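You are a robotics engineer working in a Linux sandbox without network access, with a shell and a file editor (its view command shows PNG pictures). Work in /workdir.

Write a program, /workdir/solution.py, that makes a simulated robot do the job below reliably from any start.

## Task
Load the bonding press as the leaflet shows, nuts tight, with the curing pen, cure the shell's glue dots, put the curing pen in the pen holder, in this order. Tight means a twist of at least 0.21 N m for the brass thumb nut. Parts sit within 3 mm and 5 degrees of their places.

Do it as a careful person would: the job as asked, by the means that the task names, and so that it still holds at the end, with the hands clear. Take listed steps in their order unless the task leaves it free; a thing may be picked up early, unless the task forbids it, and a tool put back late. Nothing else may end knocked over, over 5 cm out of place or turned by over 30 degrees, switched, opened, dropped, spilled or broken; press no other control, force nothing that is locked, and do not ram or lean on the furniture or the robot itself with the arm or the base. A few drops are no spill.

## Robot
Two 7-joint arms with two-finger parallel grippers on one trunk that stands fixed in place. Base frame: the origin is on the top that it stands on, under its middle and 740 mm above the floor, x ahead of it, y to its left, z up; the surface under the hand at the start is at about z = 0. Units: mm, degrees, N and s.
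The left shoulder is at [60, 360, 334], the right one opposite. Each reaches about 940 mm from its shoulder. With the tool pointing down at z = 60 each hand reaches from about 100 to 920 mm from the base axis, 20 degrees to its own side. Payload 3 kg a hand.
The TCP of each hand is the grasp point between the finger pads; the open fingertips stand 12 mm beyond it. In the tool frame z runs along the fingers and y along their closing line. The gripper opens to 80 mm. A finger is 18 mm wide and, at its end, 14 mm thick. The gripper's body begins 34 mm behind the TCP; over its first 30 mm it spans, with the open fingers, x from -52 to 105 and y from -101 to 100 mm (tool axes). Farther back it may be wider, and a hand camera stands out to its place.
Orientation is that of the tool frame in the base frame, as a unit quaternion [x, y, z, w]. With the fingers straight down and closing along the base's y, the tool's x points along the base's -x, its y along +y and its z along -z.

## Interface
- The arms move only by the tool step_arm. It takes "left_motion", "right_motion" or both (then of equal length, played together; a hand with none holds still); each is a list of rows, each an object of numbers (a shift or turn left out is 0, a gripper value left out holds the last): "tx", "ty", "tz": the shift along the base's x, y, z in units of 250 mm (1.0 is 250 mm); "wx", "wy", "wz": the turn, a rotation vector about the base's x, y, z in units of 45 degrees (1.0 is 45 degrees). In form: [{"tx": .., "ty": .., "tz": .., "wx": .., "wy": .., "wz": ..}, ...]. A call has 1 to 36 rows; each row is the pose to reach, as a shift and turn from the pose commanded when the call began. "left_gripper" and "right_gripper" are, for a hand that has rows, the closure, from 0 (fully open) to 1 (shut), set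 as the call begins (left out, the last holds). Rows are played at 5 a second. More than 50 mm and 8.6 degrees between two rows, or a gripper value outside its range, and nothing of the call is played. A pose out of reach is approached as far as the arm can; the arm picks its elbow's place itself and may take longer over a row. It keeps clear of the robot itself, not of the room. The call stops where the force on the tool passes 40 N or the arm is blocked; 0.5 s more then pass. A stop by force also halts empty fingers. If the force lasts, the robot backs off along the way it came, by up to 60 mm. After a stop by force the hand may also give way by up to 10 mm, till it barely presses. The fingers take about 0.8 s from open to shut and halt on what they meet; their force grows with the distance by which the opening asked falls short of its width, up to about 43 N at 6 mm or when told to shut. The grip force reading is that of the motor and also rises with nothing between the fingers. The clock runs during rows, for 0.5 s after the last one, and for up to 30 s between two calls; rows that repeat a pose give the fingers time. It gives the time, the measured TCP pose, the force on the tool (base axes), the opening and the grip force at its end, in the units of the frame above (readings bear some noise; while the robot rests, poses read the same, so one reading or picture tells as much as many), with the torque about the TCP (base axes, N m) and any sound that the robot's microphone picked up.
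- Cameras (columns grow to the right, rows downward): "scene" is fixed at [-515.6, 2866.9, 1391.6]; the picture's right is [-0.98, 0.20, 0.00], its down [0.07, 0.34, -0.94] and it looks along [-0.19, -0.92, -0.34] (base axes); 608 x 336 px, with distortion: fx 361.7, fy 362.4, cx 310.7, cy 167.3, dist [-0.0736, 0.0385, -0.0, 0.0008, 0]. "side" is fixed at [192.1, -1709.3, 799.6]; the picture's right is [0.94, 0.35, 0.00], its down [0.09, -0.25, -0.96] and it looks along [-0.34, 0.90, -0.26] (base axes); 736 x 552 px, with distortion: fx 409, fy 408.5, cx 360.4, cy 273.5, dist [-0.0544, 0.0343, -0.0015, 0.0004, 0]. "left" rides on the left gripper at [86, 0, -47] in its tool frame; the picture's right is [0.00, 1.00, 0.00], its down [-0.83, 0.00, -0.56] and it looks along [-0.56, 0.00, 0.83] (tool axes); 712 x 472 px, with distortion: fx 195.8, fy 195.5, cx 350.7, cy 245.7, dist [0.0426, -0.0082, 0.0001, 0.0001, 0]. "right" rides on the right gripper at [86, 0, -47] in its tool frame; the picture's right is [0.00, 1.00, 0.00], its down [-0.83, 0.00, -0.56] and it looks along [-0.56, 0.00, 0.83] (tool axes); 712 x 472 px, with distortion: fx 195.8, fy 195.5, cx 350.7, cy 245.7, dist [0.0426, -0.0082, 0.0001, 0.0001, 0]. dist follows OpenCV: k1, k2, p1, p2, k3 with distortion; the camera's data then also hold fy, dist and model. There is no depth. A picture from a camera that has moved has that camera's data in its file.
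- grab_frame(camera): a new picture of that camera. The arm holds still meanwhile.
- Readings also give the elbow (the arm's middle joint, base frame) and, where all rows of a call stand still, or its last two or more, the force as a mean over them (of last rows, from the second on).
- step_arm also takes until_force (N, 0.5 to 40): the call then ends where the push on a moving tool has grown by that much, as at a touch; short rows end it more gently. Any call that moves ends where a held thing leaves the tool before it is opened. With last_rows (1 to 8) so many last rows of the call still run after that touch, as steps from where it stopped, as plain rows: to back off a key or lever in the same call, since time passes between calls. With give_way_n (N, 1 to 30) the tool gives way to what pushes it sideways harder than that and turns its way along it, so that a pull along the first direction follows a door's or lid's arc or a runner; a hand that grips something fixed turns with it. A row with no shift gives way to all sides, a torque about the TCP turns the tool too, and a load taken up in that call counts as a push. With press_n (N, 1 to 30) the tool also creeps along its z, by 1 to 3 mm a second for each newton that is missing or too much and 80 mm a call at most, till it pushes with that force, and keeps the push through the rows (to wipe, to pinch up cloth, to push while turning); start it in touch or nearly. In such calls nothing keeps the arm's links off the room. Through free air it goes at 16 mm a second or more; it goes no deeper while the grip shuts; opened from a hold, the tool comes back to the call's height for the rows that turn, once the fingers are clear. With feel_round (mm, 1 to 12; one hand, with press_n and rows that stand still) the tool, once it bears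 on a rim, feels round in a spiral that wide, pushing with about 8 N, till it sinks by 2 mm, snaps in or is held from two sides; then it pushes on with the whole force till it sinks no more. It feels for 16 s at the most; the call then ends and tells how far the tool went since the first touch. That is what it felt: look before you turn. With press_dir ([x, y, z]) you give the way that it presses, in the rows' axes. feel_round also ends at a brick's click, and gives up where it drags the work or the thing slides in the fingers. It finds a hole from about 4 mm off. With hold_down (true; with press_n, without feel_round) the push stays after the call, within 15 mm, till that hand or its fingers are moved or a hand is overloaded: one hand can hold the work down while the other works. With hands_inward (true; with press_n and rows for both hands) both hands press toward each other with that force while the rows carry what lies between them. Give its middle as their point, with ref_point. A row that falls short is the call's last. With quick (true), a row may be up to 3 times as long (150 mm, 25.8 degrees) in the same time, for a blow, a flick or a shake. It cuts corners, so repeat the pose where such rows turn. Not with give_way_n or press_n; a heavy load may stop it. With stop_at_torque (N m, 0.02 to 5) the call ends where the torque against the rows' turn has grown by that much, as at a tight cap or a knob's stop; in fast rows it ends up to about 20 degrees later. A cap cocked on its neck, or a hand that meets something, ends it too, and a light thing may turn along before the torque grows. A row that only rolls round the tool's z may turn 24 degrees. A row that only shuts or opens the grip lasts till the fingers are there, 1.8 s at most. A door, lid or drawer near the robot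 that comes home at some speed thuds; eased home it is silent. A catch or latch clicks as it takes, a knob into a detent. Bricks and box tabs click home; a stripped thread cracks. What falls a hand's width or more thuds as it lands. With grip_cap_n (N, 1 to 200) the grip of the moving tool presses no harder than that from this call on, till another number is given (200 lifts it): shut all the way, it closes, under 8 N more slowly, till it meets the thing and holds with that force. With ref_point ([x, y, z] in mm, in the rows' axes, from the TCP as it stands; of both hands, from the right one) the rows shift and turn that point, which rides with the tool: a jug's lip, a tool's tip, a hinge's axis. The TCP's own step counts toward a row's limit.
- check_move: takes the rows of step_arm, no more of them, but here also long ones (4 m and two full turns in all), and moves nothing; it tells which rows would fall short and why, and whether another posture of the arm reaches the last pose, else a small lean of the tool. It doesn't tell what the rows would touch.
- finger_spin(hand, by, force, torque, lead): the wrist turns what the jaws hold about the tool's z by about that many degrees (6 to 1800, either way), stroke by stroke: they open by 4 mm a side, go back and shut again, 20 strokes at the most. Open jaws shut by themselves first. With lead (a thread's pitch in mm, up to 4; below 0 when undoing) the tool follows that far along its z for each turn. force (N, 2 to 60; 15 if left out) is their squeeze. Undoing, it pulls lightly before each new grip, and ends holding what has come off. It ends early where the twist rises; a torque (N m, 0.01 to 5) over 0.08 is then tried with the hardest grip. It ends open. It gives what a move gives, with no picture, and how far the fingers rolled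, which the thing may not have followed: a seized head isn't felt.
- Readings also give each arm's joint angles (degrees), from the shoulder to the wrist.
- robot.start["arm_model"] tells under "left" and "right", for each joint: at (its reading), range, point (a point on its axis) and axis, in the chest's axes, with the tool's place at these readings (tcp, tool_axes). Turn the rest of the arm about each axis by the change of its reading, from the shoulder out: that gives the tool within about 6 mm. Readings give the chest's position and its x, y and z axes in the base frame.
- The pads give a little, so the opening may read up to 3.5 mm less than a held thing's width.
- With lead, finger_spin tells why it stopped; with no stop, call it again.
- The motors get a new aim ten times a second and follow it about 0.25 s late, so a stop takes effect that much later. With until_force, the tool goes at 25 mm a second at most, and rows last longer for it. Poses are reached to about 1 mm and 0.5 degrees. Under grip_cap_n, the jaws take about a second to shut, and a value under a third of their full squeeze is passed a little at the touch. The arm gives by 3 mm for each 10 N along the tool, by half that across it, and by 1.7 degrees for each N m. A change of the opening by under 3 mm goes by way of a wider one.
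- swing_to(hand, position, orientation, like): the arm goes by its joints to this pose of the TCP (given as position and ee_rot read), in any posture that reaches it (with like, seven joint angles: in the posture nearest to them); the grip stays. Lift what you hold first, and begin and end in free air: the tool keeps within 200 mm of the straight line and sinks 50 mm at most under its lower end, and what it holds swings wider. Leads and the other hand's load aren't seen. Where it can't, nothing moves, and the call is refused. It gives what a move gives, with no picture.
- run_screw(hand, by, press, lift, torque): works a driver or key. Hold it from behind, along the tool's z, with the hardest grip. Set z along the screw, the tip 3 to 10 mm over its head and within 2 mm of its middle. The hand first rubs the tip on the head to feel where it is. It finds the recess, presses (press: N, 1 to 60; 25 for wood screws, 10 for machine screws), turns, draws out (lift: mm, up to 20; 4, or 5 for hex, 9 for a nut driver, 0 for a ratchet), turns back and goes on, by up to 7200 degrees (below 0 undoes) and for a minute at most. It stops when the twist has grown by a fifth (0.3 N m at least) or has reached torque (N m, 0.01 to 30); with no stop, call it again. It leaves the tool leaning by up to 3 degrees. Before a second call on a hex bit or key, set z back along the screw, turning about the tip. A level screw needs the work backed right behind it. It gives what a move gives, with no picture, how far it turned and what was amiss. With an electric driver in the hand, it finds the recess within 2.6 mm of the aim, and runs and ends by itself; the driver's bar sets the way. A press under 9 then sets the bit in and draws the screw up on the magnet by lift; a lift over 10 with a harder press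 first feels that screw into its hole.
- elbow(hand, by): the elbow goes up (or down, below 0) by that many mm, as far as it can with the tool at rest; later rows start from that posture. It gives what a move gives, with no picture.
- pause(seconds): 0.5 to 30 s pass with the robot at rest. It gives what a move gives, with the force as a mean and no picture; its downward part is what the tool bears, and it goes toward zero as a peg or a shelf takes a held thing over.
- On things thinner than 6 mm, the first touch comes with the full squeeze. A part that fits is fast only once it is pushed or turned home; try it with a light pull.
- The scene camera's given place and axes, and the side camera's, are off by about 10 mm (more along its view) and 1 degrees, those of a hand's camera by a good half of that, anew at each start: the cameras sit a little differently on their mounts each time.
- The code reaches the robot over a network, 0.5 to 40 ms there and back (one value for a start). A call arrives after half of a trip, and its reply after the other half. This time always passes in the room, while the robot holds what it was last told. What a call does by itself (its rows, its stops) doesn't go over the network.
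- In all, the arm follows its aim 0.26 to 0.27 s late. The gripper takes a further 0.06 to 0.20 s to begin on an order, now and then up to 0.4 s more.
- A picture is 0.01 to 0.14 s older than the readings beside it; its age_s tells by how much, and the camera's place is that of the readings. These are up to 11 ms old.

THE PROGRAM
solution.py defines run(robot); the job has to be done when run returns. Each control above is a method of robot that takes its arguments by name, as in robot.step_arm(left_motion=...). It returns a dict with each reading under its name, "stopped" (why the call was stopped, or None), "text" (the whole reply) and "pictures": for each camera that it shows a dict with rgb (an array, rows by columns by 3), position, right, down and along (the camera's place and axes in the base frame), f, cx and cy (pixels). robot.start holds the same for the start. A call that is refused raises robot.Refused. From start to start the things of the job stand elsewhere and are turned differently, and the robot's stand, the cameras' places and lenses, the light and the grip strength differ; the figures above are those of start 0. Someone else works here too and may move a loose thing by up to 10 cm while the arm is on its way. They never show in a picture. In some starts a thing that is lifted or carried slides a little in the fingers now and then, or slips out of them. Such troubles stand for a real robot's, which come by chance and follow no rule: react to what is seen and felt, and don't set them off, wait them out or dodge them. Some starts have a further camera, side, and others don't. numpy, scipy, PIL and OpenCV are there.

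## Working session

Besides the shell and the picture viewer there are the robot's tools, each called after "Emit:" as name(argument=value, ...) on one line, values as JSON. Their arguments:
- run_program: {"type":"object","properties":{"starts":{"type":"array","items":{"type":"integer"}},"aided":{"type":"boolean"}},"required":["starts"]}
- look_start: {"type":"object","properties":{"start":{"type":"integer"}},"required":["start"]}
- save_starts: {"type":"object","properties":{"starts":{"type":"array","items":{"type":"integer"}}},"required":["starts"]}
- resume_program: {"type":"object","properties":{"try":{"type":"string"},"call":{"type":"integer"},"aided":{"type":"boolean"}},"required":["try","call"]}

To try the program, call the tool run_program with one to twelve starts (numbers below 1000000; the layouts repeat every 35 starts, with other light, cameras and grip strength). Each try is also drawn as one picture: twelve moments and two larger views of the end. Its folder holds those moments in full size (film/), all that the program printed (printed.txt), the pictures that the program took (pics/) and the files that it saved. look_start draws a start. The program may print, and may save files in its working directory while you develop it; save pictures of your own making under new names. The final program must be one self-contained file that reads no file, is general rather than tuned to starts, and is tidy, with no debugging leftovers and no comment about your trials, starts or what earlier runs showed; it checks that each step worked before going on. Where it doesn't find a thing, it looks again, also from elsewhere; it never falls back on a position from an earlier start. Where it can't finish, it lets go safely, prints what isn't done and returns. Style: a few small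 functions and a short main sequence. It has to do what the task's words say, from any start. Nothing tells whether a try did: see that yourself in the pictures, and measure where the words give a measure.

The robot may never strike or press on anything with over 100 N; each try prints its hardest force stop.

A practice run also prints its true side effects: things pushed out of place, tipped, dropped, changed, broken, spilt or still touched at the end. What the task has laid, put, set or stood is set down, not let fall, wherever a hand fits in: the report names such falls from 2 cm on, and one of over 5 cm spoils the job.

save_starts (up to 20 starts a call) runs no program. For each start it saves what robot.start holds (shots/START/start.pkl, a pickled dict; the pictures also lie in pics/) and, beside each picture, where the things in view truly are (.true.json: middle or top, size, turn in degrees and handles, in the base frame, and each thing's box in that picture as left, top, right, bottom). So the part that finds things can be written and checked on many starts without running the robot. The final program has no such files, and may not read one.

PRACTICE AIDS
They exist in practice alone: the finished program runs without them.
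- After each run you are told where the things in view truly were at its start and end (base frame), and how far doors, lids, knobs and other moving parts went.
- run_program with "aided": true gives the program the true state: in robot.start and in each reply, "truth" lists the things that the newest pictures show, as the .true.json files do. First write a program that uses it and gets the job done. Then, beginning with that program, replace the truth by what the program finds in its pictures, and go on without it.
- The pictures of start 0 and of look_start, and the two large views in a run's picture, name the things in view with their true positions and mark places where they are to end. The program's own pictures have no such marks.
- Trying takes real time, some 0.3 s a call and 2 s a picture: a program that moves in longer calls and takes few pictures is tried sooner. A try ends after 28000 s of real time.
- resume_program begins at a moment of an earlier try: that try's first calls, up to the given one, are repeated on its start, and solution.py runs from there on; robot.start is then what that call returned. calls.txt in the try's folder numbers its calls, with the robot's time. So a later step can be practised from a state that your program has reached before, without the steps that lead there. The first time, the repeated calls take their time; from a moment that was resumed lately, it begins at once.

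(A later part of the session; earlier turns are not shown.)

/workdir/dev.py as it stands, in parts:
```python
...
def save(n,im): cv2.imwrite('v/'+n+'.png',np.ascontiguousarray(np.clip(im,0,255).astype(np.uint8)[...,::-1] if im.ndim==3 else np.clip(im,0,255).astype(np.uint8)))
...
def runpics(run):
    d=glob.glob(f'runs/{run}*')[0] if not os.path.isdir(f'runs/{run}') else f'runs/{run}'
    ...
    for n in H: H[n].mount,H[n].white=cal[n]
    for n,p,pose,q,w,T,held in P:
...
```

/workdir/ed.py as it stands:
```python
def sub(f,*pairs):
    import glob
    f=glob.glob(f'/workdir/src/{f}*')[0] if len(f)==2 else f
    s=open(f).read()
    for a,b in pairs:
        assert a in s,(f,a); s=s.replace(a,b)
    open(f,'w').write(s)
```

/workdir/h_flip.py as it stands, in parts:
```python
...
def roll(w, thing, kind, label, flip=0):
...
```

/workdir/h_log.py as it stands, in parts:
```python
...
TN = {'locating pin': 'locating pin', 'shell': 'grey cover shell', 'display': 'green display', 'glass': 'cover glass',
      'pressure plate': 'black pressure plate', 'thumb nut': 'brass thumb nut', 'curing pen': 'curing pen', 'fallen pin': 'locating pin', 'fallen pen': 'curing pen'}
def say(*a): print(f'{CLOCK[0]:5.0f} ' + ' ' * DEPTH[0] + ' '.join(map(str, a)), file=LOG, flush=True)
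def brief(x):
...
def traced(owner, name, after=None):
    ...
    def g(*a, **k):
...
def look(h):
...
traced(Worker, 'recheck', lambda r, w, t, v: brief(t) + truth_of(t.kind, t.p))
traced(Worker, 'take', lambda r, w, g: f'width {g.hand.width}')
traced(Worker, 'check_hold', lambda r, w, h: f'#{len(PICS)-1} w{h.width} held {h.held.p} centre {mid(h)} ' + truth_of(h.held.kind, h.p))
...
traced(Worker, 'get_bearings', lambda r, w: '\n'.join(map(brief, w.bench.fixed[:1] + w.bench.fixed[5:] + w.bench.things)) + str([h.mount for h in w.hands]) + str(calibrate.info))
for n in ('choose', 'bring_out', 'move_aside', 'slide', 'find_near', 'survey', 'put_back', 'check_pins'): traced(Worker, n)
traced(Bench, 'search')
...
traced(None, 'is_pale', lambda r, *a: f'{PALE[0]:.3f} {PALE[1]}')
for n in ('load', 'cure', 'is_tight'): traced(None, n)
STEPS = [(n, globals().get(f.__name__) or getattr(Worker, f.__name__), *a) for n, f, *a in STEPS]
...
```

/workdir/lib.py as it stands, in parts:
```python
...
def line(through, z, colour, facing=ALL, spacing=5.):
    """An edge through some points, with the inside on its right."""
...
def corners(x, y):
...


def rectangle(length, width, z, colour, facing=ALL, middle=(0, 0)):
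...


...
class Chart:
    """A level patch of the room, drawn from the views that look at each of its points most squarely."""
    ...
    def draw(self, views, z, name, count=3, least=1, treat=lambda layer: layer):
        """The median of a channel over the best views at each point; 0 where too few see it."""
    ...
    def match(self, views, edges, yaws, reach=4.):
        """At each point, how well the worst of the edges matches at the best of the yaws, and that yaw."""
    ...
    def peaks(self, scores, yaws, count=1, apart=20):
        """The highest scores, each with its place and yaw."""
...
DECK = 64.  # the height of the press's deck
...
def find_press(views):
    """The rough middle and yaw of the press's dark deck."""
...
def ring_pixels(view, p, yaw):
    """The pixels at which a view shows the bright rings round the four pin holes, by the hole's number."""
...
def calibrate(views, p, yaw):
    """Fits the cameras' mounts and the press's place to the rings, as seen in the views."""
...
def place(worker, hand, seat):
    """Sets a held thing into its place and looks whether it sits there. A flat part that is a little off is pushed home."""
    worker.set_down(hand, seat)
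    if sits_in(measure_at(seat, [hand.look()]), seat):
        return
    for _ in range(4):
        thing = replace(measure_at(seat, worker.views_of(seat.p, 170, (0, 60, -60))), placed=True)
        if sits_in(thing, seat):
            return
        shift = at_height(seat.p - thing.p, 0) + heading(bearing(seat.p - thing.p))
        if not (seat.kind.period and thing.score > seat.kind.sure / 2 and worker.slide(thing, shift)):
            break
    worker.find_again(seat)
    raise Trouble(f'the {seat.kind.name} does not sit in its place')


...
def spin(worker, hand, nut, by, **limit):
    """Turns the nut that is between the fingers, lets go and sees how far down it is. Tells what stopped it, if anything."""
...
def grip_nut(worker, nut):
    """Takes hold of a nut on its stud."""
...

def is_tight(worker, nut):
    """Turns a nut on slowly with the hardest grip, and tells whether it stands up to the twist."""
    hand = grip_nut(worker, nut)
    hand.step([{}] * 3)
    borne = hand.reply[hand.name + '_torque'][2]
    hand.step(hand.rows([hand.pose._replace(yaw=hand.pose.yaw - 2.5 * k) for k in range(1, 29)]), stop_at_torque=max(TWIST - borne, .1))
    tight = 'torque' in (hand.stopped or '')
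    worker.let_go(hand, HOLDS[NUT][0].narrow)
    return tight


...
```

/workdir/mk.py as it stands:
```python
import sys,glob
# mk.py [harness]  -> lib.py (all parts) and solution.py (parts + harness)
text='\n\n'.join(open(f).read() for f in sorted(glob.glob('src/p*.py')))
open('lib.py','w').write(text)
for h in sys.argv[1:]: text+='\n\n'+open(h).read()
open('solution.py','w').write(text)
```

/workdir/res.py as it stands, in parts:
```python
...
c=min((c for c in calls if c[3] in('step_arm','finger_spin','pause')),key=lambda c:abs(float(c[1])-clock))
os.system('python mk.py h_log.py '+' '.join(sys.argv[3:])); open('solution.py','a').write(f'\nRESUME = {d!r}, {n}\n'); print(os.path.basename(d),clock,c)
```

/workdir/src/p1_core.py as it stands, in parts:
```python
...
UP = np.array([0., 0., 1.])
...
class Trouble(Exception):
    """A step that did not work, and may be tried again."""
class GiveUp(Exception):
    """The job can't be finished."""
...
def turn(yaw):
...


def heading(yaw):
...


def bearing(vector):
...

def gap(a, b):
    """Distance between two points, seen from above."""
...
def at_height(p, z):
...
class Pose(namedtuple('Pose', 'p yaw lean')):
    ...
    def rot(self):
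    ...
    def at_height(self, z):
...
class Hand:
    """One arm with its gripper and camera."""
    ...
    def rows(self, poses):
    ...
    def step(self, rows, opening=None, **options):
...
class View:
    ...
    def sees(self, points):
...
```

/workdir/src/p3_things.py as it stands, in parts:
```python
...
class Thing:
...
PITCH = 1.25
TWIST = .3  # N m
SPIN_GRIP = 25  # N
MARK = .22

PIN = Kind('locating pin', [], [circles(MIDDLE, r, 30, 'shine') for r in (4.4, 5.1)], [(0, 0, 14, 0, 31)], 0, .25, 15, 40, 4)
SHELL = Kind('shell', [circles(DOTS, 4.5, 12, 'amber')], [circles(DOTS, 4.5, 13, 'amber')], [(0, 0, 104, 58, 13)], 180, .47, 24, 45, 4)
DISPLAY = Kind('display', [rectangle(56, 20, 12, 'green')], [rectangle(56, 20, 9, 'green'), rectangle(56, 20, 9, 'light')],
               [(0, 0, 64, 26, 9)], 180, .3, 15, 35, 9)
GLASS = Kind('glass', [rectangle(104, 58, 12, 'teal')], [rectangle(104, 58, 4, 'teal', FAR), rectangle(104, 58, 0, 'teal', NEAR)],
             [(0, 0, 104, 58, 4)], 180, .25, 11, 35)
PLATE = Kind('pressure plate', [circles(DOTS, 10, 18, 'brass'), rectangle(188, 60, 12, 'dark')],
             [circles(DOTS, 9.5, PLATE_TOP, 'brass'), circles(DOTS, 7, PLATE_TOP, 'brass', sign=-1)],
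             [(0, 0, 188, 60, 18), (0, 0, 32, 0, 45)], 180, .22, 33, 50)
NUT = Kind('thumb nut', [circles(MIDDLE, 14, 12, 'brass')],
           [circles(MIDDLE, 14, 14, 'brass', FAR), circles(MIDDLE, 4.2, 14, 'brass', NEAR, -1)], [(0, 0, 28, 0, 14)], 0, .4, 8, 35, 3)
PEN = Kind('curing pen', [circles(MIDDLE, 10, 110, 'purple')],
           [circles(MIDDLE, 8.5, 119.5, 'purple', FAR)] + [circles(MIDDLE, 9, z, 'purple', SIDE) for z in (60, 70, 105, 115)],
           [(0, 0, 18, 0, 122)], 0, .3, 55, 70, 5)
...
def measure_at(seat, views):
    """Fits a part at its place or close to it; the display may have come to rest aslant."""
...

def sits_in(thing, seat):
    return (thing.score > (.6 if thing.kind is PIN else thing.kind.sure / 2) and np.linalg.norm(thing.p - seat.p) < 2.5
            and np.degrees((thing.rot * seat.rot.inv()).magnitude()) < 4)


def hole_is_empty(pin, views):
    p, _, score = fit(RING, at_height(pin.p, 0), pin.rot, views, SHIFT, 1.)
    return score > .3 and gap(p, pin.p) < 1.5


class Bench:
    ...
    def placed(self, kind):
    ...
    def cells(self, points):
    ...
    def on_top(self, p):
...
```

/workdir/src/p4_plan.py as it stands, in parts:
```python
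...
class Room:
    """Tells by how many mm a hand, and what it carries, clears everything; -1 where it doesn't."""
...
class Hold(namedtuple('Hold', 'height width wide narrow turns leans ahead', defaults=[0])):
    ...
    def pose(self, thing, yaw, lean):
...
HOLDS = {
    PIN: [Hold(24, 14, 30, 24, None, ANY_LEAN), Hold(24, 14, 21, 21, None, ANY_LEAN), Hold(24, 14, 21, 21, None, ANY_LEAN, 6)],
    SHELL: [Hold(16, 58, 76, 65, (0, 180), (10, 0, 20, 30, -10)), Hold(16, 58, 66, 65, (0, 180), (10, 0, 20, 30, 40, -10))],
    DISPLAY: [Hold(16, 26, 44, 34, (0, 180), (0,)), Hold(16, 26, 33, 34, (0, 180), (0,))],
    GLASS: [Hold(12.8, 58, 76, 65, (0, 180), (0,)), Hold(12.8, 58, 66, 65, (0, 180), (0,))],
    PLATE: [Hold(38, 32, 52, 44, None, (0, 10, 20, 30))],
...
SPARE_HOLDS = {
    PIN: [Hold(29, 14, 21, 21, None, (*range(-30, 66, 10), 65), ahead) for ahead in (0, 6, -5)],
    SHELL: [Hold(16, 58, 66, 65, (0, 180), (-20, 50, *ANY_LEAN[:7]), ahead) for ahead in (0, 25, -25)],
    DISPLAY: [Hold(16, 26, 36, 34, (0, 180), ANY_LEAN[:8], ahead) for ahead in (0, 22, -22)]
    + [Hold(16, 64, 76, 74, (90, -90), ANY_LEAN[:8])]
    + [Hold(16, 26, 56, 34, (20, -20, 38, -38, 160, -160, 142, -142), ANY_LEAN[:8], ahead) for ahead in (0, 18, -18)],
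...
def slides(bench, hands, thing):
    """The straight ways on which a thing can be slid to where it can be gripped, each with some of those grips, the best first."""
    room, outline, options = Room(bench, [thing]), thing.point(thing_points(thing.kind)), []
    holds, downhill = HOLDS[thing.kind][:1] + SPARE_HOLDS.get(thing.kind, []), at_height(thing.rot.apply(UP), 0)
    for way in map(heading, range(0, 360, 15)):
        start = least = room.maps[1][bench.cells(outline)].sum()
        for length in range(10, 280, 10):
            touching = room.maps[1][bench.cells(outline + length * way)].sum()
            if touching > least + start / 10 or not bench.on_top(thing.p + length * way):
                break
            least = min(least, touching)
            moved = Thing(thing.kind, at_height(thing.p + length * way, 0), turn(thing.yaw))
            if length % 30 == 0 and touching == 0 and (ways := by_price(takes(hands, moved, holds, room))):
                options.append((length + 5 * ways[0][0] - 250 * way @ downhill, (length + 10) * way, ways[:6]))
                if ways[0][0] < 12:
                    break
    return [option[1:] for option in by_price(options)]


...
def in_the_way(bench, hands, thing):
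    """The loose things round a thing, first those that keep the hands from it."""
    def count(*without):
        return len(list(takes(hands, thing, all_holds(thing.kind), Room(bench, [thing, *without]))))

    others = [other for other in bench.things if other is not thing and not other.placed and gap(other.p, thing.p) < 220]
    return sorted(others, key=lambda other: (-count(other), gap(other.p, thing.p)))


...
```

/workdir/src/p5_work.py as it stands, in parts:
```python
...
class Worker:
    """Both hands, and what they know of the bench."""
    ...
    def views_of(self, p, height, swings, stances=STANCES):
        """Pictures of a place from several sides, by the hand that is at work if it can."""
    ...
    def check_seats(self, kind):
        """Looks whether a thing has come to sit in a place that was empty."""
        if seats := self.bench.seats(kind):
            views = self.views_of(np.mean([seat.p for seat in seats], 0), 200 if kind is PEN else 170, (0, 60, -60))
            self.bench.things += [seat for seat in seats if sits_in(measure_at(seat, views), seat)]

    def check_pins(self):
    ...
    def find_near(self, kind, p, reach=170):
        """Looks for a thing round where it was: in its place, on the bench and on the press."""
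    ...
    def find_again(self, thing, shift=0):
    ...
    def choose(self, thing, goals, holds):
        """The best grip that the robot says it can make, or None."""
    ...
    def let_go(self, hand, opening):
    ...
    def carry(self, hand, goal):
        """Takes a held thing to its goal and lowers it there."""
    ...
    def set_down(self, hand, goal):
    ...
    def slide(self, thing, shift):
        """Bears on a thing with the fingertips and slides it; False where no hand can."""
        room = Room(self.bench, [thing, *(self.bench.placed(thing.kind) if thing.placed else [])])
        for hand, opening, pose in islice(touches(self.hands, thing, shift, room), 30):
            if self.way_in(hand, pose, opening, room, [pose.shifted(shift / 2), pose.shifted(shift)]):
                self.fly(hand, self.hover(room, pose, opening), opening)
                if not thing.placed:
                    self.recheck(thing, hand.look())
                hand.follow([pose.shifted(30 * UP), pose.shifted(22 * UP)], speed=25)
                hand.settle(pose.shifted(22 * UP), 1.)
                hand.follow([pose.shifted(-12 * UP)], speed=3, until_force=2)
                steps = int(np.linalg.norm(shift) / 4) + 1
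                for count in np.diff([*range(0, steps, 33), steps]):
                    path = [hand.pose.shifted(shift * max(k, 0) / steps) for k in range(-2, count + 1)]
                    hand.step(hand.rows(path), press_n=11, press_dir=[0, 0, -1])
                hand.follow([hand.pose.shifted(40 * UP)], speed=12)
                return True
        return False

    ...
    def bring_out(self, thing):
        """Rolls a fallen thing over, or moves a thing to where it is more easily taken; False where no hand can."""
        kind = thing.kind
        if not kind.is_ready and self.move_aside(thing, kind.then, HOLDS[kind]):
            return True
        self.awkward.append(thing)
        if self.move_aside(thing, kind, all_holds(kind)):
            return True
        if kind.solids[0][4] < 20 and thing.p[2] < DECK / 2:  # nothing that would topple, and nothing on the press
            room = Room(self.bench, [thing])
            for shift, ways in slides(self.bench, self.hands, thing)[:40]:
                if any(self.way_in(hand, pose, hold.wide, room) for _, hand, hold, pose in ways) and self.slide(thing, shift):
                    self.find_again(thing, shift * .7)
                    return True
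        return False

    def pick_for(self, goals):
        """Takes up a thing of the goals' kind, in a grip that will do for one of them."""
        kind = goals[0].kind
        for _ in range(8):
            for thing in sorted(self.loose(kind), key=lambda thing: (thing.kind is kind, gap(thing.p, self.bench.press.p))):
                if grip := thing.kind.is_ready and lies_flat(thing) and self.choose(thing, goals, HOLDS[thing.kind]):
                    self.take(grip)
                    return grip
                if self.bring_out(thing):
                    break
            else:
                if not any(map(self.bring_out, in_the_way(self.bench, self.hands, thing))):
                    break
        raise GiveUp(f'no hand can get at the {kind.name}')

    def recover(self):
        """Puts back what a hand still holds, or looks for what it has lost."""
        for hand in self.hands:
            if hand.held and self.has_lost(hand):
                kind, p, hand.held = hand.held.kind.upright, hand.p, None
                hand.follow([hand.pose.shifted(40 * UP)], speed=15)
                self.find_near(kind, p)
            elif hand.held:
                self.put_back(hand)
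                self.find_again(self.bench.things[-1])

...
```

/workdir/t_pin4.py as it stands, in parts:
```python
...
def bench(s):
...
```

```bash
cd /workdir && python - <<'E'
from ed import sub
sub('p6',('''def is_tight(worker, nut):
    """Turns a nut on slowly with the hardest grip, and tells whether it stands up to the twist."""
    hand = grip_nut(worker, nut)
    hand.step([{}] * 3)
    borne = hand.reply[hand.name + '_torque'][2]
    hand.step(hand.rows([hand.pose._replace(yaw=hand.pose.yaw - 2.5 * k) for k in range(1, 29)]), stop_at_torque=max(TWIST - borne, .1))
    tight = 'torque' in (hand.stopped or '')
    worker.let_go(hand, HOLDS[NUT][0].narrow)
    return tight
''','''def withstands(worker, nut, twist):
    """Turns a nut on slowly with the hardest grip, and tells whether the twist rises that high."""
    hand = grip_nut(worker, nut)
    hand.step([{}] * 3)
    borne = hand.reply[hand.name + '_torque'][2]
    hand.step(hand.rows([hand.pose._replace(yaw=hand.pose.yaw - 2.5 * k) for k in range(1, 29)]), stop_at_torque=max(twist - borne, .05))
    firm = 'torque' in (hand.stopped or '')
    worker.let_go(hand, HOLDS[NUT][0].narrow)
    return firm


def is_tight(worker, nut):
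    return withstands(worker, nut, TWIST) or withstands(worker, nut, LEAST_TWIST)
'''))
sub('p3',("TWIST = .3  # N m\n","TWIST = .3  # N m\nLEAST_TWIST = .235  # N m; will do where the fingers slip before the full twist\n"))
sub('h_log.py',("for n in ('load', 'cure', 'is_tight'): traced(None, n)","for n in ('load', 'cure'): traced(None, n)\ntraced(None, 'withstands', lambda r, w, n, t: str([h.reply[h.name + '_torque'][2] for h in w.hands if not h.parked]))"),
("lambda r, w, g: f'width {g.hand.width}'","lambda r, w, g: f'width {g.hand.width} force {g.hand.reply[g.hand.name + \"_finger_force\"]}'"))
E
./lg 045_start70 . 190 | grep -B14 -A12 "take the fingers did not"; ./lg 045_start79 . 190 | grep -B14 -A12 "take the fingers did not"
```

```text
  517   STOP l (275.1,25.3,88.5 y-105 l0) F [0.5, 0.7, 0.7] 10 :  
  520   -> True 
  531   -> <display [273.8  50.7  67. ] y90.4 t1.0 s0.57 m0.00> off [-1.1  0.4  0. ] TRUE[274.0, 50.0, 72.0] y91.0 t0 z[67.0, 76.0]
  531 load glass
  531  choose <glass [495.8 325.6  14.1] y87.5 t0.4 s0.52 m0.61> [<glass [274.9  50.4  77. ] y90.0>] [ ]
  531   -> [l w76 (495.8,325.5,26.9 y-92 l0)->(274.9,50.3,89.8 y-90 l-0)] 
  536    ->  <glass [493.8 324.6  14.1] y93.8 t0.4 s0.52 m0.61>TRUE[495.0, 323.0, 10.0] y-88.0 t15 z[0.0, 20.0]
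  554   find_near glass [493.8 324.6  14.1]
  565     -> [<glass [504.9 324.    2.4] y90.4 t2.3 s0.38 m0.51>] 
  565     -> [] 
  565     -> [] 
  565     -> [] 
  565     -> [] 
  588     -> [<glass [504.9 323.7   0.8] y90.4 s0.41 m0.45>] 
  588   !! take the fingers did not get hold of the glass
  588  !! load the fingers did not get hold of the glass
  588 load glass
  588  choose <glass [504.9 323.7   0.8] y90.4 s0.41 m0.45> [<glass [274.9  50.4  77. ] y90.0>] [ ]
  588  bring_out <glass [504.9 323.7   0.8] y90.4 s0.41 m0.45>
  588   move_aside <glass [504.9 323.7   0.8] y90.4 s0.41 m0.45> glass [ ]
  588    choose <glass [504.9 323.7   0.8] y90.4 s0.41 m0.45> [] [ ]
  588    -> False 
  588   slide <glass [504.9 323.7   0.8] y90.4 s0.41 m0.45> [60.6 35.   0. ]
  596     ->  <glass [504.7 323.6   0.8] y90.2 s0.41 m0.45>TRUE[505.0, 324.0, 2.0] y-90.0 t0 z[0.0, 4.0]
  601    STOP l (512.2,331.0,16.4 y0 l-0) F [-1.0, -0.8, 0.9] 10 :  
  608    -> True 
  608   find_near glass [547.1 348.1   0.8]
  333    ->  <display [355.8 308.    0. ] y79.5 s0.58 m0.71>TRUE[356.0, 309.0, 5.0] y80.0 t0 z[0.0, 9.0]
  349   find_near display [355.8 308.    0. ]
  375     -> [<display [385.4 215.    0. ] y89.3 s0.57 m0.83>] 
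  375     -> [] 
  375     -> [] 
  375     -> [] 
  375     -> [] 
  375     -> [] 
  375     -> [] 
  375     -> [] 
  375     -> [] 
  375     -> [] 
  392     -> [<display [385.8 215.    0. ] y89.0 s0.48 m0.89>] 
  392     -> [] 
  392   !! take the fingers did not get hold of the display
  392  !! load the fingers did not get hold of the display
  392 load display
  392  choose <display [385.8 215.    0. ] y89.0 s0.48 m0.89> [<display [275.1  49.3  67. ] y90.0>] [ ]
  392   -> [l w44 (385.8,215.0,16.0 y-91 l0)->(275.1,49.3,83.0 y-90 l-0)] 
  396    ->  <display [385.4 214.7   0. ] y89.3 s0.48 m0.89>TRUE[386.0, 216.0, 5.0] y89.0 t0 z[0.0, 9.0]
  410   ->  width 24.8
  412    ->  #51 w24.8 held [ 0.4 -0.  16.7] centre [274.6  48.7 108. ] TRUE[275.0, 50.0, 108.0] y90.0 t0 z[104.0, 113.0]
  419   -> True (275.6,48.6,90.5 y-90 l-0) F[0.2, -0.5, -0.6]
  422   -> <display [274.2  46.1  63.6] y89.8 t2.5 s0.55 m0.00> off [-0.9 -3.2 -3.4] TRUE[274.0, 49.0, 72.0] y90.0 t0 z[67.0, 76.0]
  433   -> <display [274.3  49.   65.4] y89.8 t2.6 s0.58 m0.00> off [-0.8 -0.4 -1.6] TRUE[274.0, 49.0, 72.0] y90.0 t0 z[67.0, 76.0]
  433 load glass
  433  bring_out <glass [433.9 305.8  12.8] y87.9 t10.8 s0.48 m0.59>
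```

```bash
cd /workdir && python -u - <<'E'
from dev import *
for run,n,mounts in (('045_start91',22,1),('045_start77',22,1)):
    H,V=runpics(run)
    true={k:h.mount.copy() for k,h in H.items()}; print(run,true)
    for h in H.values(): h.mount=np.zeros(6)
    p,yaw=find_press(V[:14]); print(p,yaw)
    views=V[14:22]+[v for v in V[:14] if v.sees(p+UP*DECK) and gap(v.eye,p)<300]
    print([(v.number,v.hand.name[0],len(ring_pixels(v,p,yaw))) for v in views])
    try: print(calibrate(views,p,yaw),calibrate.info)
    except Trouble as e: print(e,[h.mount for h in H.values()])
E
```

```text
045_start91 {'left': array([-5.64,  1.14, 16.01, -0.26,  0.35, -0.02]), 'right': array([-0.92,  2.8 , -1.59, -0.04, -0.31,  0.85])}
[414.  12.   0.] 6.0
[(14, 'r', 0), (15, 'r', 0), (16, 'r', 0), (17, 'r', 0), (18, 'l', 0), (19, 'l', 0), (20, 'l', 0), (21, 'l', 0), (3, 'l', 0), (4, 'l', 0), (5, 'l', 0), (10, 'r', 0), (11, 'r', 0), (12, 'r', 0)]
the press's pin holes are not in sight [array([0., 0., 0., 0., 0., 0.]), array([0., 0., 0., 0., 0., 0.])]
045_start77 {'left': array([-4.35,  1.1 , -3.79,  0.45,  0.31, -0.05]), 'right': array([ 1.12,  4.18, 15.05, -0.4 , -0.61,  0.6 ])}
[ 278. -356.    0.] 90.0
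[(14, 'r', 0), (15, 'r', 0), (16, 'r', 0), (17, 'r', 0), (18, 'l', 0), (19, 'l', 0), (20, 'l', 0), (21, 'l', 0), (7, 'r', 0), (9, 'r', 0), (12, 'r', 0), (13, 'r', 0)]
the press's pin holes are not in sight [array([0., 0., 0., 0., 0., 0.]), array([0., 0., 0., 0., 0., 0.])]
```

```bash
cd /workdir && python -u - <<'E'
from dev import *
ims=[]
for run in ('045_start91','045_start77'):
    H,V=runpics(run)
    for h in H.values(): h.mount=np.zeros(6)
    chart = Chart((330, 0, 0), (330, 660), 4)
    for s,p,y in chart.peaks(*chart.match(V[:14], [rectangle(188, 106, DECK, 'dark')], np.arange(0, 180, 6), 16),4,60):
        t=time.time()
        print(round(s,2),p,y,sum(len(ring_pixels(v,p,y)) for v in V[:14] if v.sees(p+UP*DECK) and gap(v.eye,p)<300),time.time()-t)
    ims.append(cv2.resize(chart.draw(V[:14],DECK,'dark')*100+60,None,fx=3,fy=3))
save('a',np.vstack(ims))
E
```

```text
0.64 [414.  12.   0.] 6.0 0 0.4211103916168213
0.62 [222. 104.   0.] 90.0 26 0.597074031829834
0.52 [438. -44.   0.] 78.0 0 0.41227269172668457
0.49 [474.  20.   0.] 12.0 0 0.4271225929260254
0.7 [ 278. -356.    0.] 90.0 0 0.36838793754577637
0.67 [262. -56.   0.] 90.0 25 0.5032186508178711
0.64 [ 318. -404.    0.] 174.0 0 0.37821173667907715
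0.61 [ 610. -124.    0.] 0.0 0 0.30904054641723633
```

View /workdir/v/a.png

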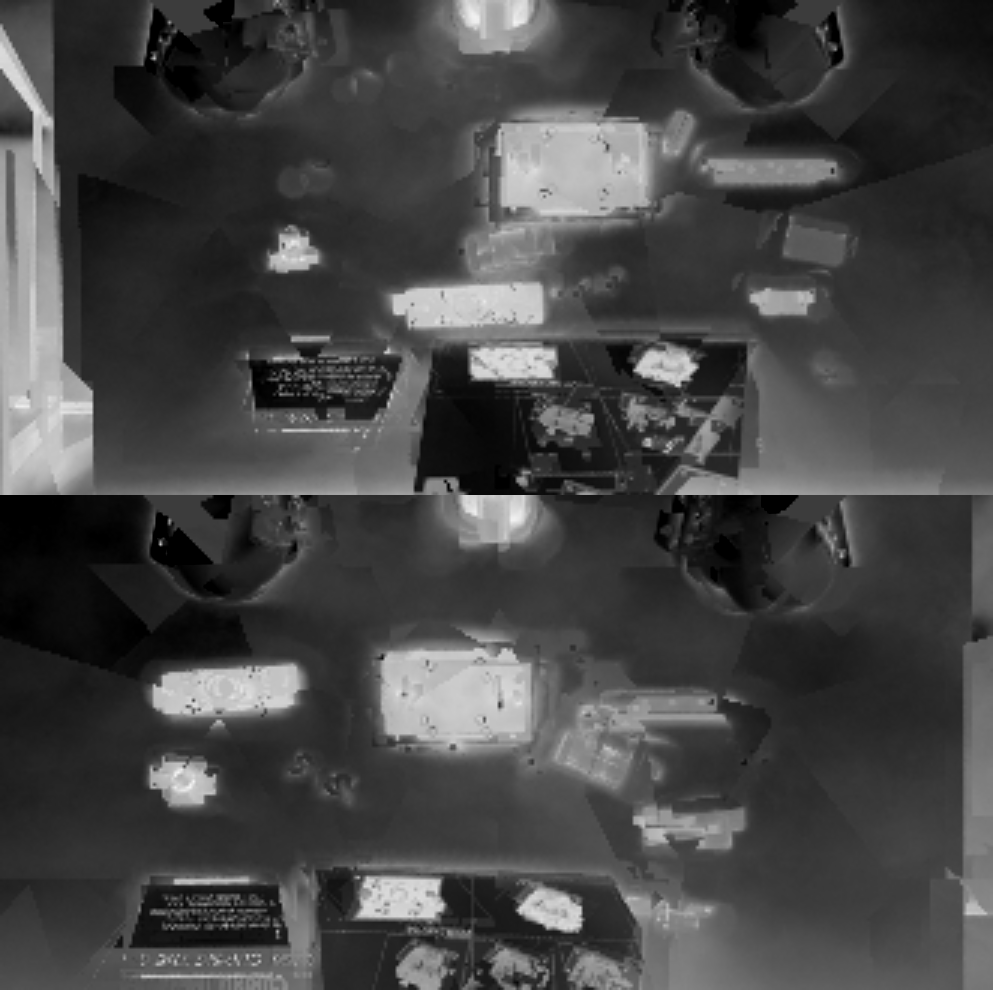

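```bash
cd /workdir && python - <<'E'
from ed import sub
sub('p2',('''def find_press(views):
    """The rough middle and yaw of the press's dark deck."""
    chart = Chart((330, 0, 0), (330, 660), 4)
    (score, p, yaw), = chart.peaks(*chart.match(views, [rectangle(188, 106, DECK, 'dark')], np.arange(0, 180, 6), 16))
    if score < .3:
        raise Trouble('the press is not in sight')
    return p, yaw


''',''),
('''def calibrate(views, p, yaw):''','''def over(views, p):
    return [view for view in views if view.sees(p + UP * DECK) and gap(view.eye, p) < 300]


def find_press(views):
    """The rough middle and yaw of the press's deck: the dark rectangle that has the rings."""
    chart = Chart((330, 0, 0), (330, 660), 4)
    sides = [line(ends, DECK, 'dark') for ends in zip(corners(94, 53), np.roll(corners(94, 53), -1, 0))]
    for _, p, yaw in chart.peaks(*chart.match(views, sides, np.arange(0, 180, 6), 16), 8, 40):
        if sum(bool(ring_pixels(view, p, yaw)) for view in over(views, p)) > 1:
            return p, yaw
    raise Trouble('the press is not in sight')


def calibrate(views, p, yaw):'''))
sub('p5',("close + [view for view in views if view.sees(p + UP * DECK) and gap(view.eye, p) < 300]","close + over(views, p)"))
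E
python mk.py h_log.py; cat > t_press.py <<'E'
from dev import *
from multiprocessing import Pool
cv2.setNumThreads(1)
def f(run):
    try: H,V=runpics(run[5:])
    except Exception as e: return run,'x'
    for h in H.values(): h.mount=np.zeros(6)
    views=V[:14]
    chart = Chart((330, 0, 0), (330, 660), 4)
    sides = [line(ends, DECK, 'dark') for ends in zip(corners(94, 53), np.roll(corners(94, 53), -1, 0))]
    pk=chart.peaks(*chart.match(views, sides, np.arange(0, 180, 6), 16), 3, 40)
    return run,[(round(s,2),int(p[0]),int(p[1]),y,sum(bool(ring_pixels(view, p, y)) for view in over(views, p))) for s,p,y in pk]
if __name__=='__main__':
    runs=sorted(os.path.dirname(x) for x in glob.glob('runs/0[34][0-9]_*/pics.pkl') if os.path.getsize(x)>3e6)[-70:]
    for r in Pool(4).imap(f,runs): print(*r)
E
nproc; timeout 550 python t_press.py
```

```text
2
runs/030_start15 [(0.68, 278, -48, 84.0, 6), (0.46, 614, -104, 24.0, 0), (0.31, 654, -44, 96.0, 0)]
runs/030_start18 [(0.61, 278, 52, 90.0, 6), (0.46, 326, -220, 30.0, 0), (0.43, 610, 4, 30.0, 0)]
runs/030_start20 [(0.54, 230, -4, 90.0, 6), (0.45, 226, -204, 174.0, 0), (0.32, 550, -148, 156.0, 0)]
runs/031_start16 [(0.6, 658, -288, 0.0, 0), (0.55, 278, -152, 90.0, 6), (0.37, 650, -88, 162.0, 0)]
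runs/031_start19 [(0.49, 282, -416, 120.0, 0), (0.46, 226, -100, 90.0, 7), (0.32, 258, -384, 72.0, 0)]
runs/031_start21 [(0.49, 226, 104, 90.0, 7), (0.41, 442, -4, 30.0, 0), (0.38, 398, 12, 6.0, 0)]
runs/031_start22 [(0.61, 282, -148, 90.0, 6), (0.38, 222, -344, 150.0, 0), (0.33, 654, -92, 168.0, 0)]
runs/031_start23 [(0.65, 282, -152, 90.0, 6), (0.44, 222, -452, 24.0, 0), (0.38, 658, -20, 90.0, 0)]
runs/031_start24 [(0.56, 230, -532, 66.0, 0), (0.54, 278, -148, 90.0, 6), (0.44, 310, -504, 6.0, 0)]
runs/031_start25 [(0.57, 278, 148, 84.0, 6), (0.46, 218, -220, 6.0, 0), (0.44, 498, 96, 162.0, 0)]
runs/031_start26 [(0.69, 270, 0, 90.0, 6), (0.41, 274, -232, 150.0, 0), (0.35, 650, -24, 72.0, 0)]
runs/031_start32 [(0.71, 282, -252, 84.0, 5), (0.43, 614, -344, 36.0, 0), (0.37, 258, -516, 78.0, 0)]
runs/031_start4 [(0.57, 178, 52, 90.0, 6), (0.34, 2, -660, 18.0, 0), (0.34, 190, -164, 72.0, 0)]
runs/035_start12 [(0.5, 226, 144, 96.0, 4), (0.4, 194, -136, 144.0, 0), (0.34, 2, -4, 78.0, 0)]
runs/035_start14 [(0.81, 278, -52, 90.0, 6), (0.42, 610, -176, 6.0, 0), (0.37, 290, -256, 132.0, 0)]
runs/035_start17 [(0.72, 274, -52, 90.0, 6), (0.45, 598, -112, 24.0, 0), (0.44, 398, -248, 90.0, 0)]
runs/035_start27 [(0.7, 278, -48, 90.0, 6), (0.39, 234, -472, 174.0, 0), (0.38, 602, -136, 30.0, 0)]
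runs/035_start28 [(0.58, 278, 100, 90.0, 6), (0.5, 658, 176, 6.0, 0), (0.4, 394, -80, 90.0, 0)]
runs/035_start29 [(0.61, 278, -164, 90.0, 6), (0.46, 226, -420, 66.0, 0), (0.35, 658, -104, 18.0, 0)]
runs/035_start30 [(0.59, 274, -144, 90.0, 6), (0.47, 238, -352, 144.0, 0), (0.46, 610, -232, 36.0, 0)]
runs/035_start31 [(0.64, 282, 100, 90.0, 6), (0.52, 250, -164, 108.0, 0), (0.47, 658, -24, 0.0, 0)]
runs/035_start34 [(0.72, 274, 44, 90.0, 6), (0.46, 602, 4, 42.0, 0), (0.43, 198, -256, 132.0, 0)]
runs/038_start35 [(0.71, 274, 48, 90.0, 6), (0.43, 358, -152, 72.0, 0), (0.33, 610, -52, 6.0, 0)]
runs/038_start36 [(0.74, 278, 44, 96.0, 6), (0.4, 154, -152, 96.0, 0), (0.31, 570, -104, 102.0, 0)]
runs/038_start37 [(0.74, 278, -48, 90.0, 6), (0.56, 430, -388, 72.0, 0), (0.49, 606, -76, 30.0, 0)]
runs/038_start38 [(0.77, 274, -48, 90.0, 6), (0.42, 290, -288, 120.0, 0), (0.31, 274, 0, 114.0, 0)]
runs/038_start39 [(0.46, 182, 52, 96.0, 6), (0.34, 214, -136, 42.0, 0), (0.27, 522, -656, 132.0, 0)]
runs/038_start40 [(0.71, 274, 48, 90.0, 6), (0.47, 658, 164, 0.0, 0), (0.38, 602, 8, 24.0, 0)]
runs/038_start41 [(0.72, 278, 56, 96.0, 6), (0.48, 250, -244, 108.0, 0), (0.34, 658, 148, 0.0, 0)]
runs/038_start42 [(0.69, 278, -52, 90.0, 6), (0.56, 270, -360, 72.0, 0), (0.53, 658, -40, 90.0, 0)]
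runs/038_start44 [(0.73, 274, 44, 90.0, 6), (0.45, 182, -184, 96.0, 0), (0.36, 610, -4, 24.0, 0)]
runs/038_start56 [(0.57, 226, 100, 90.0, 7), (0.4, 442, -8, 30.0, 0), (0.37, 482, 16, 12.0, 0)]
runs/039_start36 [(0.74, 278, 44, 96.0, 6), (0.42, 154, -152, 96.0, 0), (0.3, 302, 12, 60.0, 0)]
runs/039_start38 [(0.77, 274, -48, 90.0, 6), (0.43, 290, -288, 120.0, 0), (0.31, 278, 0, 114.0, 0)]
runs/039_start40 [(0.7, 274, 48, 90.0, 6), (0.47, 658, 164, 0.0, 0), (0.36, 602, 8, 24.0, 0)]
runs/039_start44 [(0.73, 274, 44, 90.0, 6), (0.47, 178, -184, 96.0, 0), (0.36, 606, -20, 12.0, 0)]
runs/040_start46 [(0.5, 226, -4, 90.0, 6), (0.42, 194, -356, 126.0, 0), (0.38, 614, 4, 72.0, 0)]
runs/040_start47 [(0.48, 230, 156, 90.0, 5), (0.39, 194, -136, 144.0, 0), (0.31, 286, -200, 162.0, 0)]
runs/040_start48 [(0.69, 278, -52, 90.0, 6), (0.43, 250, -288, 150.0, 0), (0.36, 602, -104, 30.0, 0)]
runs/040_start49 [(0.7, 274, -48, 90.0, 6), (0.42, 294, -256, 138.0, 0), (0.36, 598, -156, 30.0, 0)]
runs/045_start70 [(0.55, 270, 48, 90.0, 6), (0.42, 362, -152, 72.0, 0), (0.34, 658, 120, 0.0, 0)]
runs/045_start71 [(0.7, 278, 48, 90.0, 5), (0.41, 154, -156, 132.0, 0), (0.34, 650, 64, 78.0, 0)]
runs/045_start72 [(0.71, 274, -48, 90.0, 6), (0.52, 438, -380, 78.0, 0), (0.46, 658, 0, 90.0, 0)]
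runs/045_start73 [(0.74, 270, -48, 90.0, 6), (0.43, 286, -288, 156.0, 0), (0.31, 602, -108, 30.0, 0)]
runs/045_start75 [(0.71, 270, 52, 90.0, 6), (0.42, 606, 12, 24.0, 0), (0.41, 170, -148, 150.0, 0)]
runs/045_start76 [(0.67, 278, 52, 90.0, 6), (0.51, 246, -244, 108.0, 0), (0.31, 606, -36, 6.0, 0)]
runs/045_start77 [(0.58, 266, -360, 72.0, 0), (0.57, 270, -52, 84.0, 6), (0.49, 610, -100, 24.0, 0)]
runs/045_start78 [(0.65, 270, 104, 90.0, 6), (0.4, 190, -168, 96.0, 0), (0.35, 554, 20, 54.0, 0)]
runs/045_start79 [(0.71, 278, 44, 90.0, 6), (0.43, 182, -184, 96.0, 0), (0.32, 610, -28, 6.0, 0)]
runs/045_start91 [(0.45, 222, 104, 90.0, 7), (0.44, 446, -36, 96.0, 0), (0.39, 398, 4, 6.0, 0)]
```

```bash
cd /workdir && ./lg 045_start73 . 190 | grep -B6 -A30 "slipped" | grep -v -- '-> \[\] ' | head -40; grep -h -B3 "left the tool" runs/0[23]*/log.txt | grep "STOP\|take \[" | cut -c1-140 | head -30
```

```text
  411     -> [<shell [194.8 203.9   0. ] y68.1 s0.29 m0.33>] 
  411   -> True 
  411  choose <shell [194.8 203.7   0. ] y68.1 s0.76 m0.79> [<shell [274.8 -49.8  64. ] y90.0>] [ ]
  411   -> [r w76 (194.8,203.7,16.0 y-112 l10)->(274.8,-49.8,80.0 y90 l10)] 
  419    ->  <shell [195.1 203.7   0. ] y68.1 s0.76 m0.79>TRUE[195.0, 204.0, 7.0] y68.0 t0 z[0.0, 13.0]
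  434   STOP r (195.7,204.0,62.3 y-112 l10) F [0.6, -0.8, 0.1] 6 : the held thing left the tool 
  434   !! take the shell slipped out of the fingers
  434  !! load the shell slipped out of the fingers
  435 find_near shell [195.7 204.   62.3]
  465   -> [<shell [194.4 203.9   0. ] y67.1 s0.83 m0.85> <shell [229.6 286.6   0. ] y66.9 s0.43 m0.43>] 
  465   -> [<shell [194.9 204.9   0. ] y67.0 s0.23 m0.26>] 
  499   -> [<shell [194.3 203.6   0. ] y67.1 s0.75 m0.88> <shell [159.2 120.8   0. ] y66.9 s0.57 m0.45>] 
  499   -> [<shell [194.3 203.9   0. ] y67.1 s0.28 m0.35>] 
  499 load shell
  499  choose <shell [194.3 203.6   0. ] y67.1 s0.75 m0.88> [<shell [274.8 -49.8  64. ] y90.0>] [ ]
  499   -> [r w66 (194.3,203.6,16.0 y-113 l10)->(274.8,-49.8,80.0 y90 l10)] 
  506    ->  <shell [194.6 204.    0. ] y67.1 s0.75 m0.88>TRUE[195.0, 204.0, 7.0] y67.0 t0 z[0.0, 13.0]
  521   ->  width 57.4
  527    ->  #52 w57.0 held [-3.1  0.  18.1] centre [274.5 -49.7 113.3] TRUE[275.0, -50.0, 113.0] y-90.0 t0 z[107.0, 120.0]
  535   STOP r (274.9,-49.8,82.2 y90 l10) F [0.0, 0.1, 0.2] 11 :  
  535   -> True (274.9,-49.8,82.2 y90 l10) F[0.0, 0.1, 0.2]
  538   -> <shell [274.6 -49.6  64. ] y90.0 s0.76 m0.00> off [-0.1  0.2  0. ] TRUE[275.0, -50.0, 71.0] y-90.0 t0 z[64.0, 77.0]
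  538  check_pins
  541 load display
  541  choose <display [361.9 342.3   0. ] y123.9 s0.59 m0.70> [<display [274.8 -49.8  67. ] y90.0>] [ ]
  541   -> [r w44 (361.9,342.3,16.0 y124 l0)->(274.8,-49.8,83.0 y90 l-0)] 
  545    ->  <display [361.3 342.1   0. ] y123.2 s0.59 m0.70>TRUE[362.0, 342.0, 5.0] y123.0 t0 z[0.0, 9.0]
  555   ->  width 24.8
  559    ->  #56 w24.8 held [-0.3  0.  16. ] centre [273.5 -50.4 106.6] TRUE[274.0, -50.0, 107.0] y90.0 t0 z[102.0, 112.0]
  565   -> True (274.8,-49.8,90.5 y90 l0) F[-0.3, -0.2, -0.5]
  235  STOP l (329.9,-89.0,118.7 y-76 l10) F [-0.8, 0.3, 0.8] 10 : the held thing left the tool 
  228  STOP l (330.1,75.5,118.2 y-53 l10) F [-0.2, 0.1, -0.2] 10 : the held thing left the tool 
  500 STOP l (361.3,-126.1,50.7 y-105 l0) F [-0.4, -0.3, -0.5] 1 : the held thing left the tool 
  688  STOP r (407.3,-174.9,115.2 y74 l0) F [0.3, 0.4, 0.2] 10 : the held thing left the tool 
  393  STOP r (266.1,45.0,139.0 y94 l-0) F [-0.3, 0.7, -0.2] 10 : the held thing left the tool 
  538  STOP r (323.4,-489.6,183.9 y12 l20) F [-0.2, 0.9, 0.2] 7 : the held thing left the tool 
  247  STOP r (312.1,85.4,118.4 y121 l0) F [-0.2, 1.0, 1.1] 19 : the held thing left the tool 
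  805 STOP r (491.6,-345.3,52.0 y30 l0) F [-0.3, 0.9, 0.4] 2 : the held thing left the tool 
 1267  STOP r (275.1,-28.5,111.7 y93 l-0) F [-0.3, -0.3, 0.3] the force on the tool passed its limit at 40 N (the readings are from after th
 1271  STOP r (273.8,-29.2,141.5 y93 l-0) F [-0.8, 0.1, 0.4] 2 : the held thing left the tool 
 1073  STOP l (274.1,27.5,112.5 y-136 l0) F [-1.1, 3.9, 1.2] the force on the tool passed its limit at 40 N (the readings are from after the
 1076  STOP l (275.9,27.6,124.9 y-136 l-0) F [-0.5, -0.8, 0.0] 1 : the held thing left the tool 
  267  STOP r (310.6,-14.1,117.4 y120 l-1) F [-0.3, 0.3, -0.1] 18 : the held thing left the tool 
  743  STOP l (332.3,63.2,145.6 y-98 l1) F [-1.1, -0.1, -0.2] 7 : the held thing left the tool 
```

```bash
cd /workdir && python - <<'E'
from ed import sub
sub('p5',('''        """Looks whether a thing has come to sit in a place that was empty."""
        if seats := self.bench.seats(kind):
            views = self.views_of(np.mean([seat.p for seat in seats], 0), 200 if kind is PEN else 170, (0, 60, -60))
            self.bench.things += [seat for seat in seats if sits_in(measure_at(seat, views), seat)]
''','''        """Looks whether a thing has come to sit in a place that was empty. One that is a little off is pushed home."""
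        for _ in range(4):
            seats = self.bench.seats(kind)
            views = self.views_of(np.mean([seat.p for seat in seats], 0), 200 if kind is PEN else 170, (0, 60, -60))
            thing, seat = max(((measure_at(seat, views), seat) for seat in seats), key=lambda pair: pair[0].score)
            if sits_in(thing, seat):
                self.bench.things.append(seat)
                return
            shift = at_height(seat.p - thing.p, 0) + heading(bearing(seat.p - thing.p))
            if not (is_nearly_in(thing, seat) and self.slide(replace(thing, placed=True), shift)):
                return
'''),
("room = Room(self.bench, [thing, *(self.bench.placed(thing.kind) if thing.placed else [])])","room = Room(self.bench, [thing])"),
("if kind.solids[0][4] < 20 and thing.p[2] < DECK / 2:  # nothing that would topple, and nothing on the press","if kind.solids[0][4] < 20:  # nothing that would topple"),
('''                if not any(map(self.bring_out, in_the_way(self.bench, self.hands, thing))):
                    break
''','''                if not any(map(self.bring_out, in_the_way(self.bench, self.hands, thing))):
                    self.find_again(thing)
'''),
('''                self.find_near(kind, p)
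            elif''','''                known = len(self.bench.things)
                self.find_near(kind, p)
                for thing in self.bench.things[known:]:  # what has fallen into its place is taken up and set down properly
                    thing.placed = thing.placed and not self.choose(thing, [thing], HOLDS[kind])
            elif'''))
sub('p3',('''def sits_in(thing, seat):
    return (thing.score > (.6 if thing.kind is PIN else thing.kind.sure / 2) and np.linalg.norm(thing.p - seat.p) < 2.5
            and np.degrees((thing.rot * seat.rot.inv()).magnitude()) < 4)
''','''def sits_in(thing, seat):
    return (thing.score > (.6 if thing.kind is PIN else thing.kind.sure / 2) and np.linalg.norm(thing.p - seat.p) < 2.5
            and np.degrees((thing.rot * seat.rot.inv()).magnitude()) < 4)


def is_nearly_in(thing, seat):
    """Whether a push may bring a thing home."""
    return thing.kind not in (NUT, PEN) and thing.score > (.7 if thing.kind is PIN else .8 * thing.kind.sure) and gap(thing.p, seat.p) < 30
'''))
sub('p4',('''    holds, downhill = HOLDS[thing.kind][:1] + SPARE_HOLDS.get(thing.kind, []), at_height(thing.rot.apply(UP), 0)
    for way in map(heading, range(0, 360, 15)):
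        start = least = room.maps[1][bench.cells(outline)].sum()
        for length in range(10, 280, 10):
            touching = room.maps[1][bench.cells(outline + length * way)].sum()
            if touching > least + start / 10 or not bench.on_top(thing.p + length * way):
                break
            least = min(least, touching)
            moved = Thing(thing.kind, at_height(thing.p + length * way, 0), turn(thing.yaw))
''','''    holds, downhill = HOLDS[thing.kind][:1] + SPARE_HOLDS.get(thing.kind, []), at_height(thing.rot.apply(UP), 0)
    level = thing.p[2] if thing.p[2] > DECK / 2 else 0
    above = np.maximum(room.maps[1] - level, 0)
    for way in map(heading, range(0, 360, 15)):
        start = least = above[bench.cells(outline)].sum()
        for length in range(10, 280, 10):
            touching, p = above[bench.cells(outline + length * way)].sum(), thing.p + length * way
            if touching > least + start / 10 or not bench.on_top(p) or room.maps[0][bench.cells(p + 15 * way)] < level - 1:
                break
            least = min(least, touching)
            moved = Thing(thing.kind, at_height(p, level), turn(thing.yaw))
'''),
('''    return sorted(others, key=lambda other: (-count(other), gap(other.p, thing.p)))''','''    others = [other for other in others if gap(other.p, thing.p) < 150 or count(other) > count()]
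    return sorted(others, key=lambda other: (-count(other), gap(other.p, thing.p)))'''))
sub('p6',('''    """Sets a held thing into its place and looks whether it sits there. A flat part that is a little off is pushed home."""
    worker.set_down(hand, seat)
    if sits_in(measure_at(seat, [hand.look()]), seat):
        return
    for _ in range(4):
        thing = replace(measure_at(seat, worker.views_of(seat.p, 170, (0, 60, -60))), placed=True)
        if sits_in(thing, seat):
            return
        shift = at_height(seat.p - thing.p, 0) + heading(bearing(seat.p - thing.p))
        if not (seat.kind.period and thing.score > seat.kind.sure / 2 and worker.slide(thing, shift)):
            break
    worker.find_again(seat)
    raise Trouble(f'the {seat.kind.name} does not sit in its place')
''','''    """Sets a held thing into its place and looks whether it sits there."""
    worker.set_down(hand, seat)
    if not sits_in(measure_at(seat, [hand.look()]), seat):
        worker.find_again(seat)
    if any(gap(seat.p, empty.p) < 1 for empty in worker.bench.seats(seat.kind)):
        raise Trouble(f'the {seat.kind.name} does not sit in its place')
'''))
sub('h_log.py',("for n in ('choose', 'bring_out', 'move_aside', 'slide', 'find_near', 'survey',","""def found(r, w, kind, *a):
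    ts = {(tuple(t['centre']), t['yaw'], t['tilt'], tuple(t['foot_top_z'])) for P in PICS[-3:] for t in P[5] if t['name'] == TN[kind.name]}
    return 'KNOWN ' + ' '.join(t.kind.name.replace(' ', '_') + brief(t) + 'P' * t.placed for t in w.bench.things[-1:] if t.kind.upright is kind) + ' TRUE ' + ' '.join(str(t) for t in ts if all(gap(t[0], k.p) > 4 for k in w.bench.things[:-1] if k.kind.upright is kind))
traced(Worker, 'find_near', found)
for n in ('choose', 'bring_out', 'move_aside', 'slide', 'survey',"""))
E
cat > h_slip.py <<'E'
# ---- lets go of things at random
RNG = np.random.default_rng(); SLIPS = [0]; PLAN = {}; SHOTS = []
_take, _step, _fly = Worker.take, Hand.step, Worker.fly
def snap(w, label):
    b = w.bench; f = lambda t: (t.kind.name, t.p, t.rot.as_quat(), t.score, t.placed)
    SHOTS.append((label, len(PICS), CLOCK[0], None, None, [f(t) for t in b.fixed], [f(t) for t in b.things], cv2.imencode('.png', np.uint8(b.low))[1]))
    pickle.dump(SHOTS, open('shots.pkl', 'wb'))
def take(w, g):
    PLAN.clear(); _take(w, g)
    if SLIPS[0] < MOST and RNG.random() < CHANCE.get(g.thing.kind, .0): PLAN.update(how=RNG.choice(['way', 'end'], p=[.45, .55]), skip=RNG.integers(5) if g.thing.kind is PEN and g.goal.p[2] > 50 and RNG.random() < .3 else 4 if g.thing.kind is PEN and g.goal.p[2] > 50 else 0)
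def fly(w, h, pose, opening=None):
    if h.held and PLAN:
        if PLAN['skip']: PLAN['skip'] -= 1
        else: PLAN['now'] = True
    return _fly(w, h, pose, opening)
def step(h, rows, opening=None, **o):
    if not (h.held and PLAN.get('now')): return _step(h, rows, opening, **o)
    n = len(rows); k = int(RNG.integers(n)) if PLAN['how'] == 'way' else max(0, n - 1 - int(RNG.integers(4)))
    PLAN.clear(); SLIPS[0] += 1; name = h.held.kind.name
    if k: _step(h, rows[:k])
    base = rows[k - 1] if k else dict.fromkeys(rows[0], 0.)
    rest = [{a: r[a] - base[a] if a[0] == 't' else 0. for a in r} for r in rows[k:k + 3]]
    _step(h, rest, h.width + 9); _step(h, [{}] * 5, 0)
    h.stopped = 'the held thing left the tool'; say('FORCED', name, brief(h.pose)); snap(WORKER, name)
Worker.take, Hand.step, Worker.fly = take, step, fly
MOST = 6
CHANCE = {PIN: .3, SHELL: .45, DISPLAY: .45, GLASS: .45, PLATE: .45, NUT: .35, PEN: .5}
def short_nuts(worker):
    while seats := worker.bench.seats(NUT):
        grip = worker.pick_for(seats); worker.carry(grip.hand, grip.goal); worker.bench.things.append(grip.goal)
        spin(worker, grip.hand, grip.goal, 200)
STEPS = [(n, short_nuts if 'tighten' in n else f, *a) for n, f, *a in STEPS]
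def is_pale(worker, dot): CURED[dot] += 1; return CURED[dot] > 1
CURED = Counter()
def retry(worker, step, *arguments):
    for _ in range(14):
        try:
            worker.recover(); return step(worker, *arguments)
        except Trouble as trouble:
            if 'slipped' not in str(trouble): print('Again:', trouble)
    raise GiveUp('it kept going wrong')
E
python mk.py h_log.py h_slip.py && python -c "import solution; print('ok')"; rm -f log.txt
```

```text
ok
```

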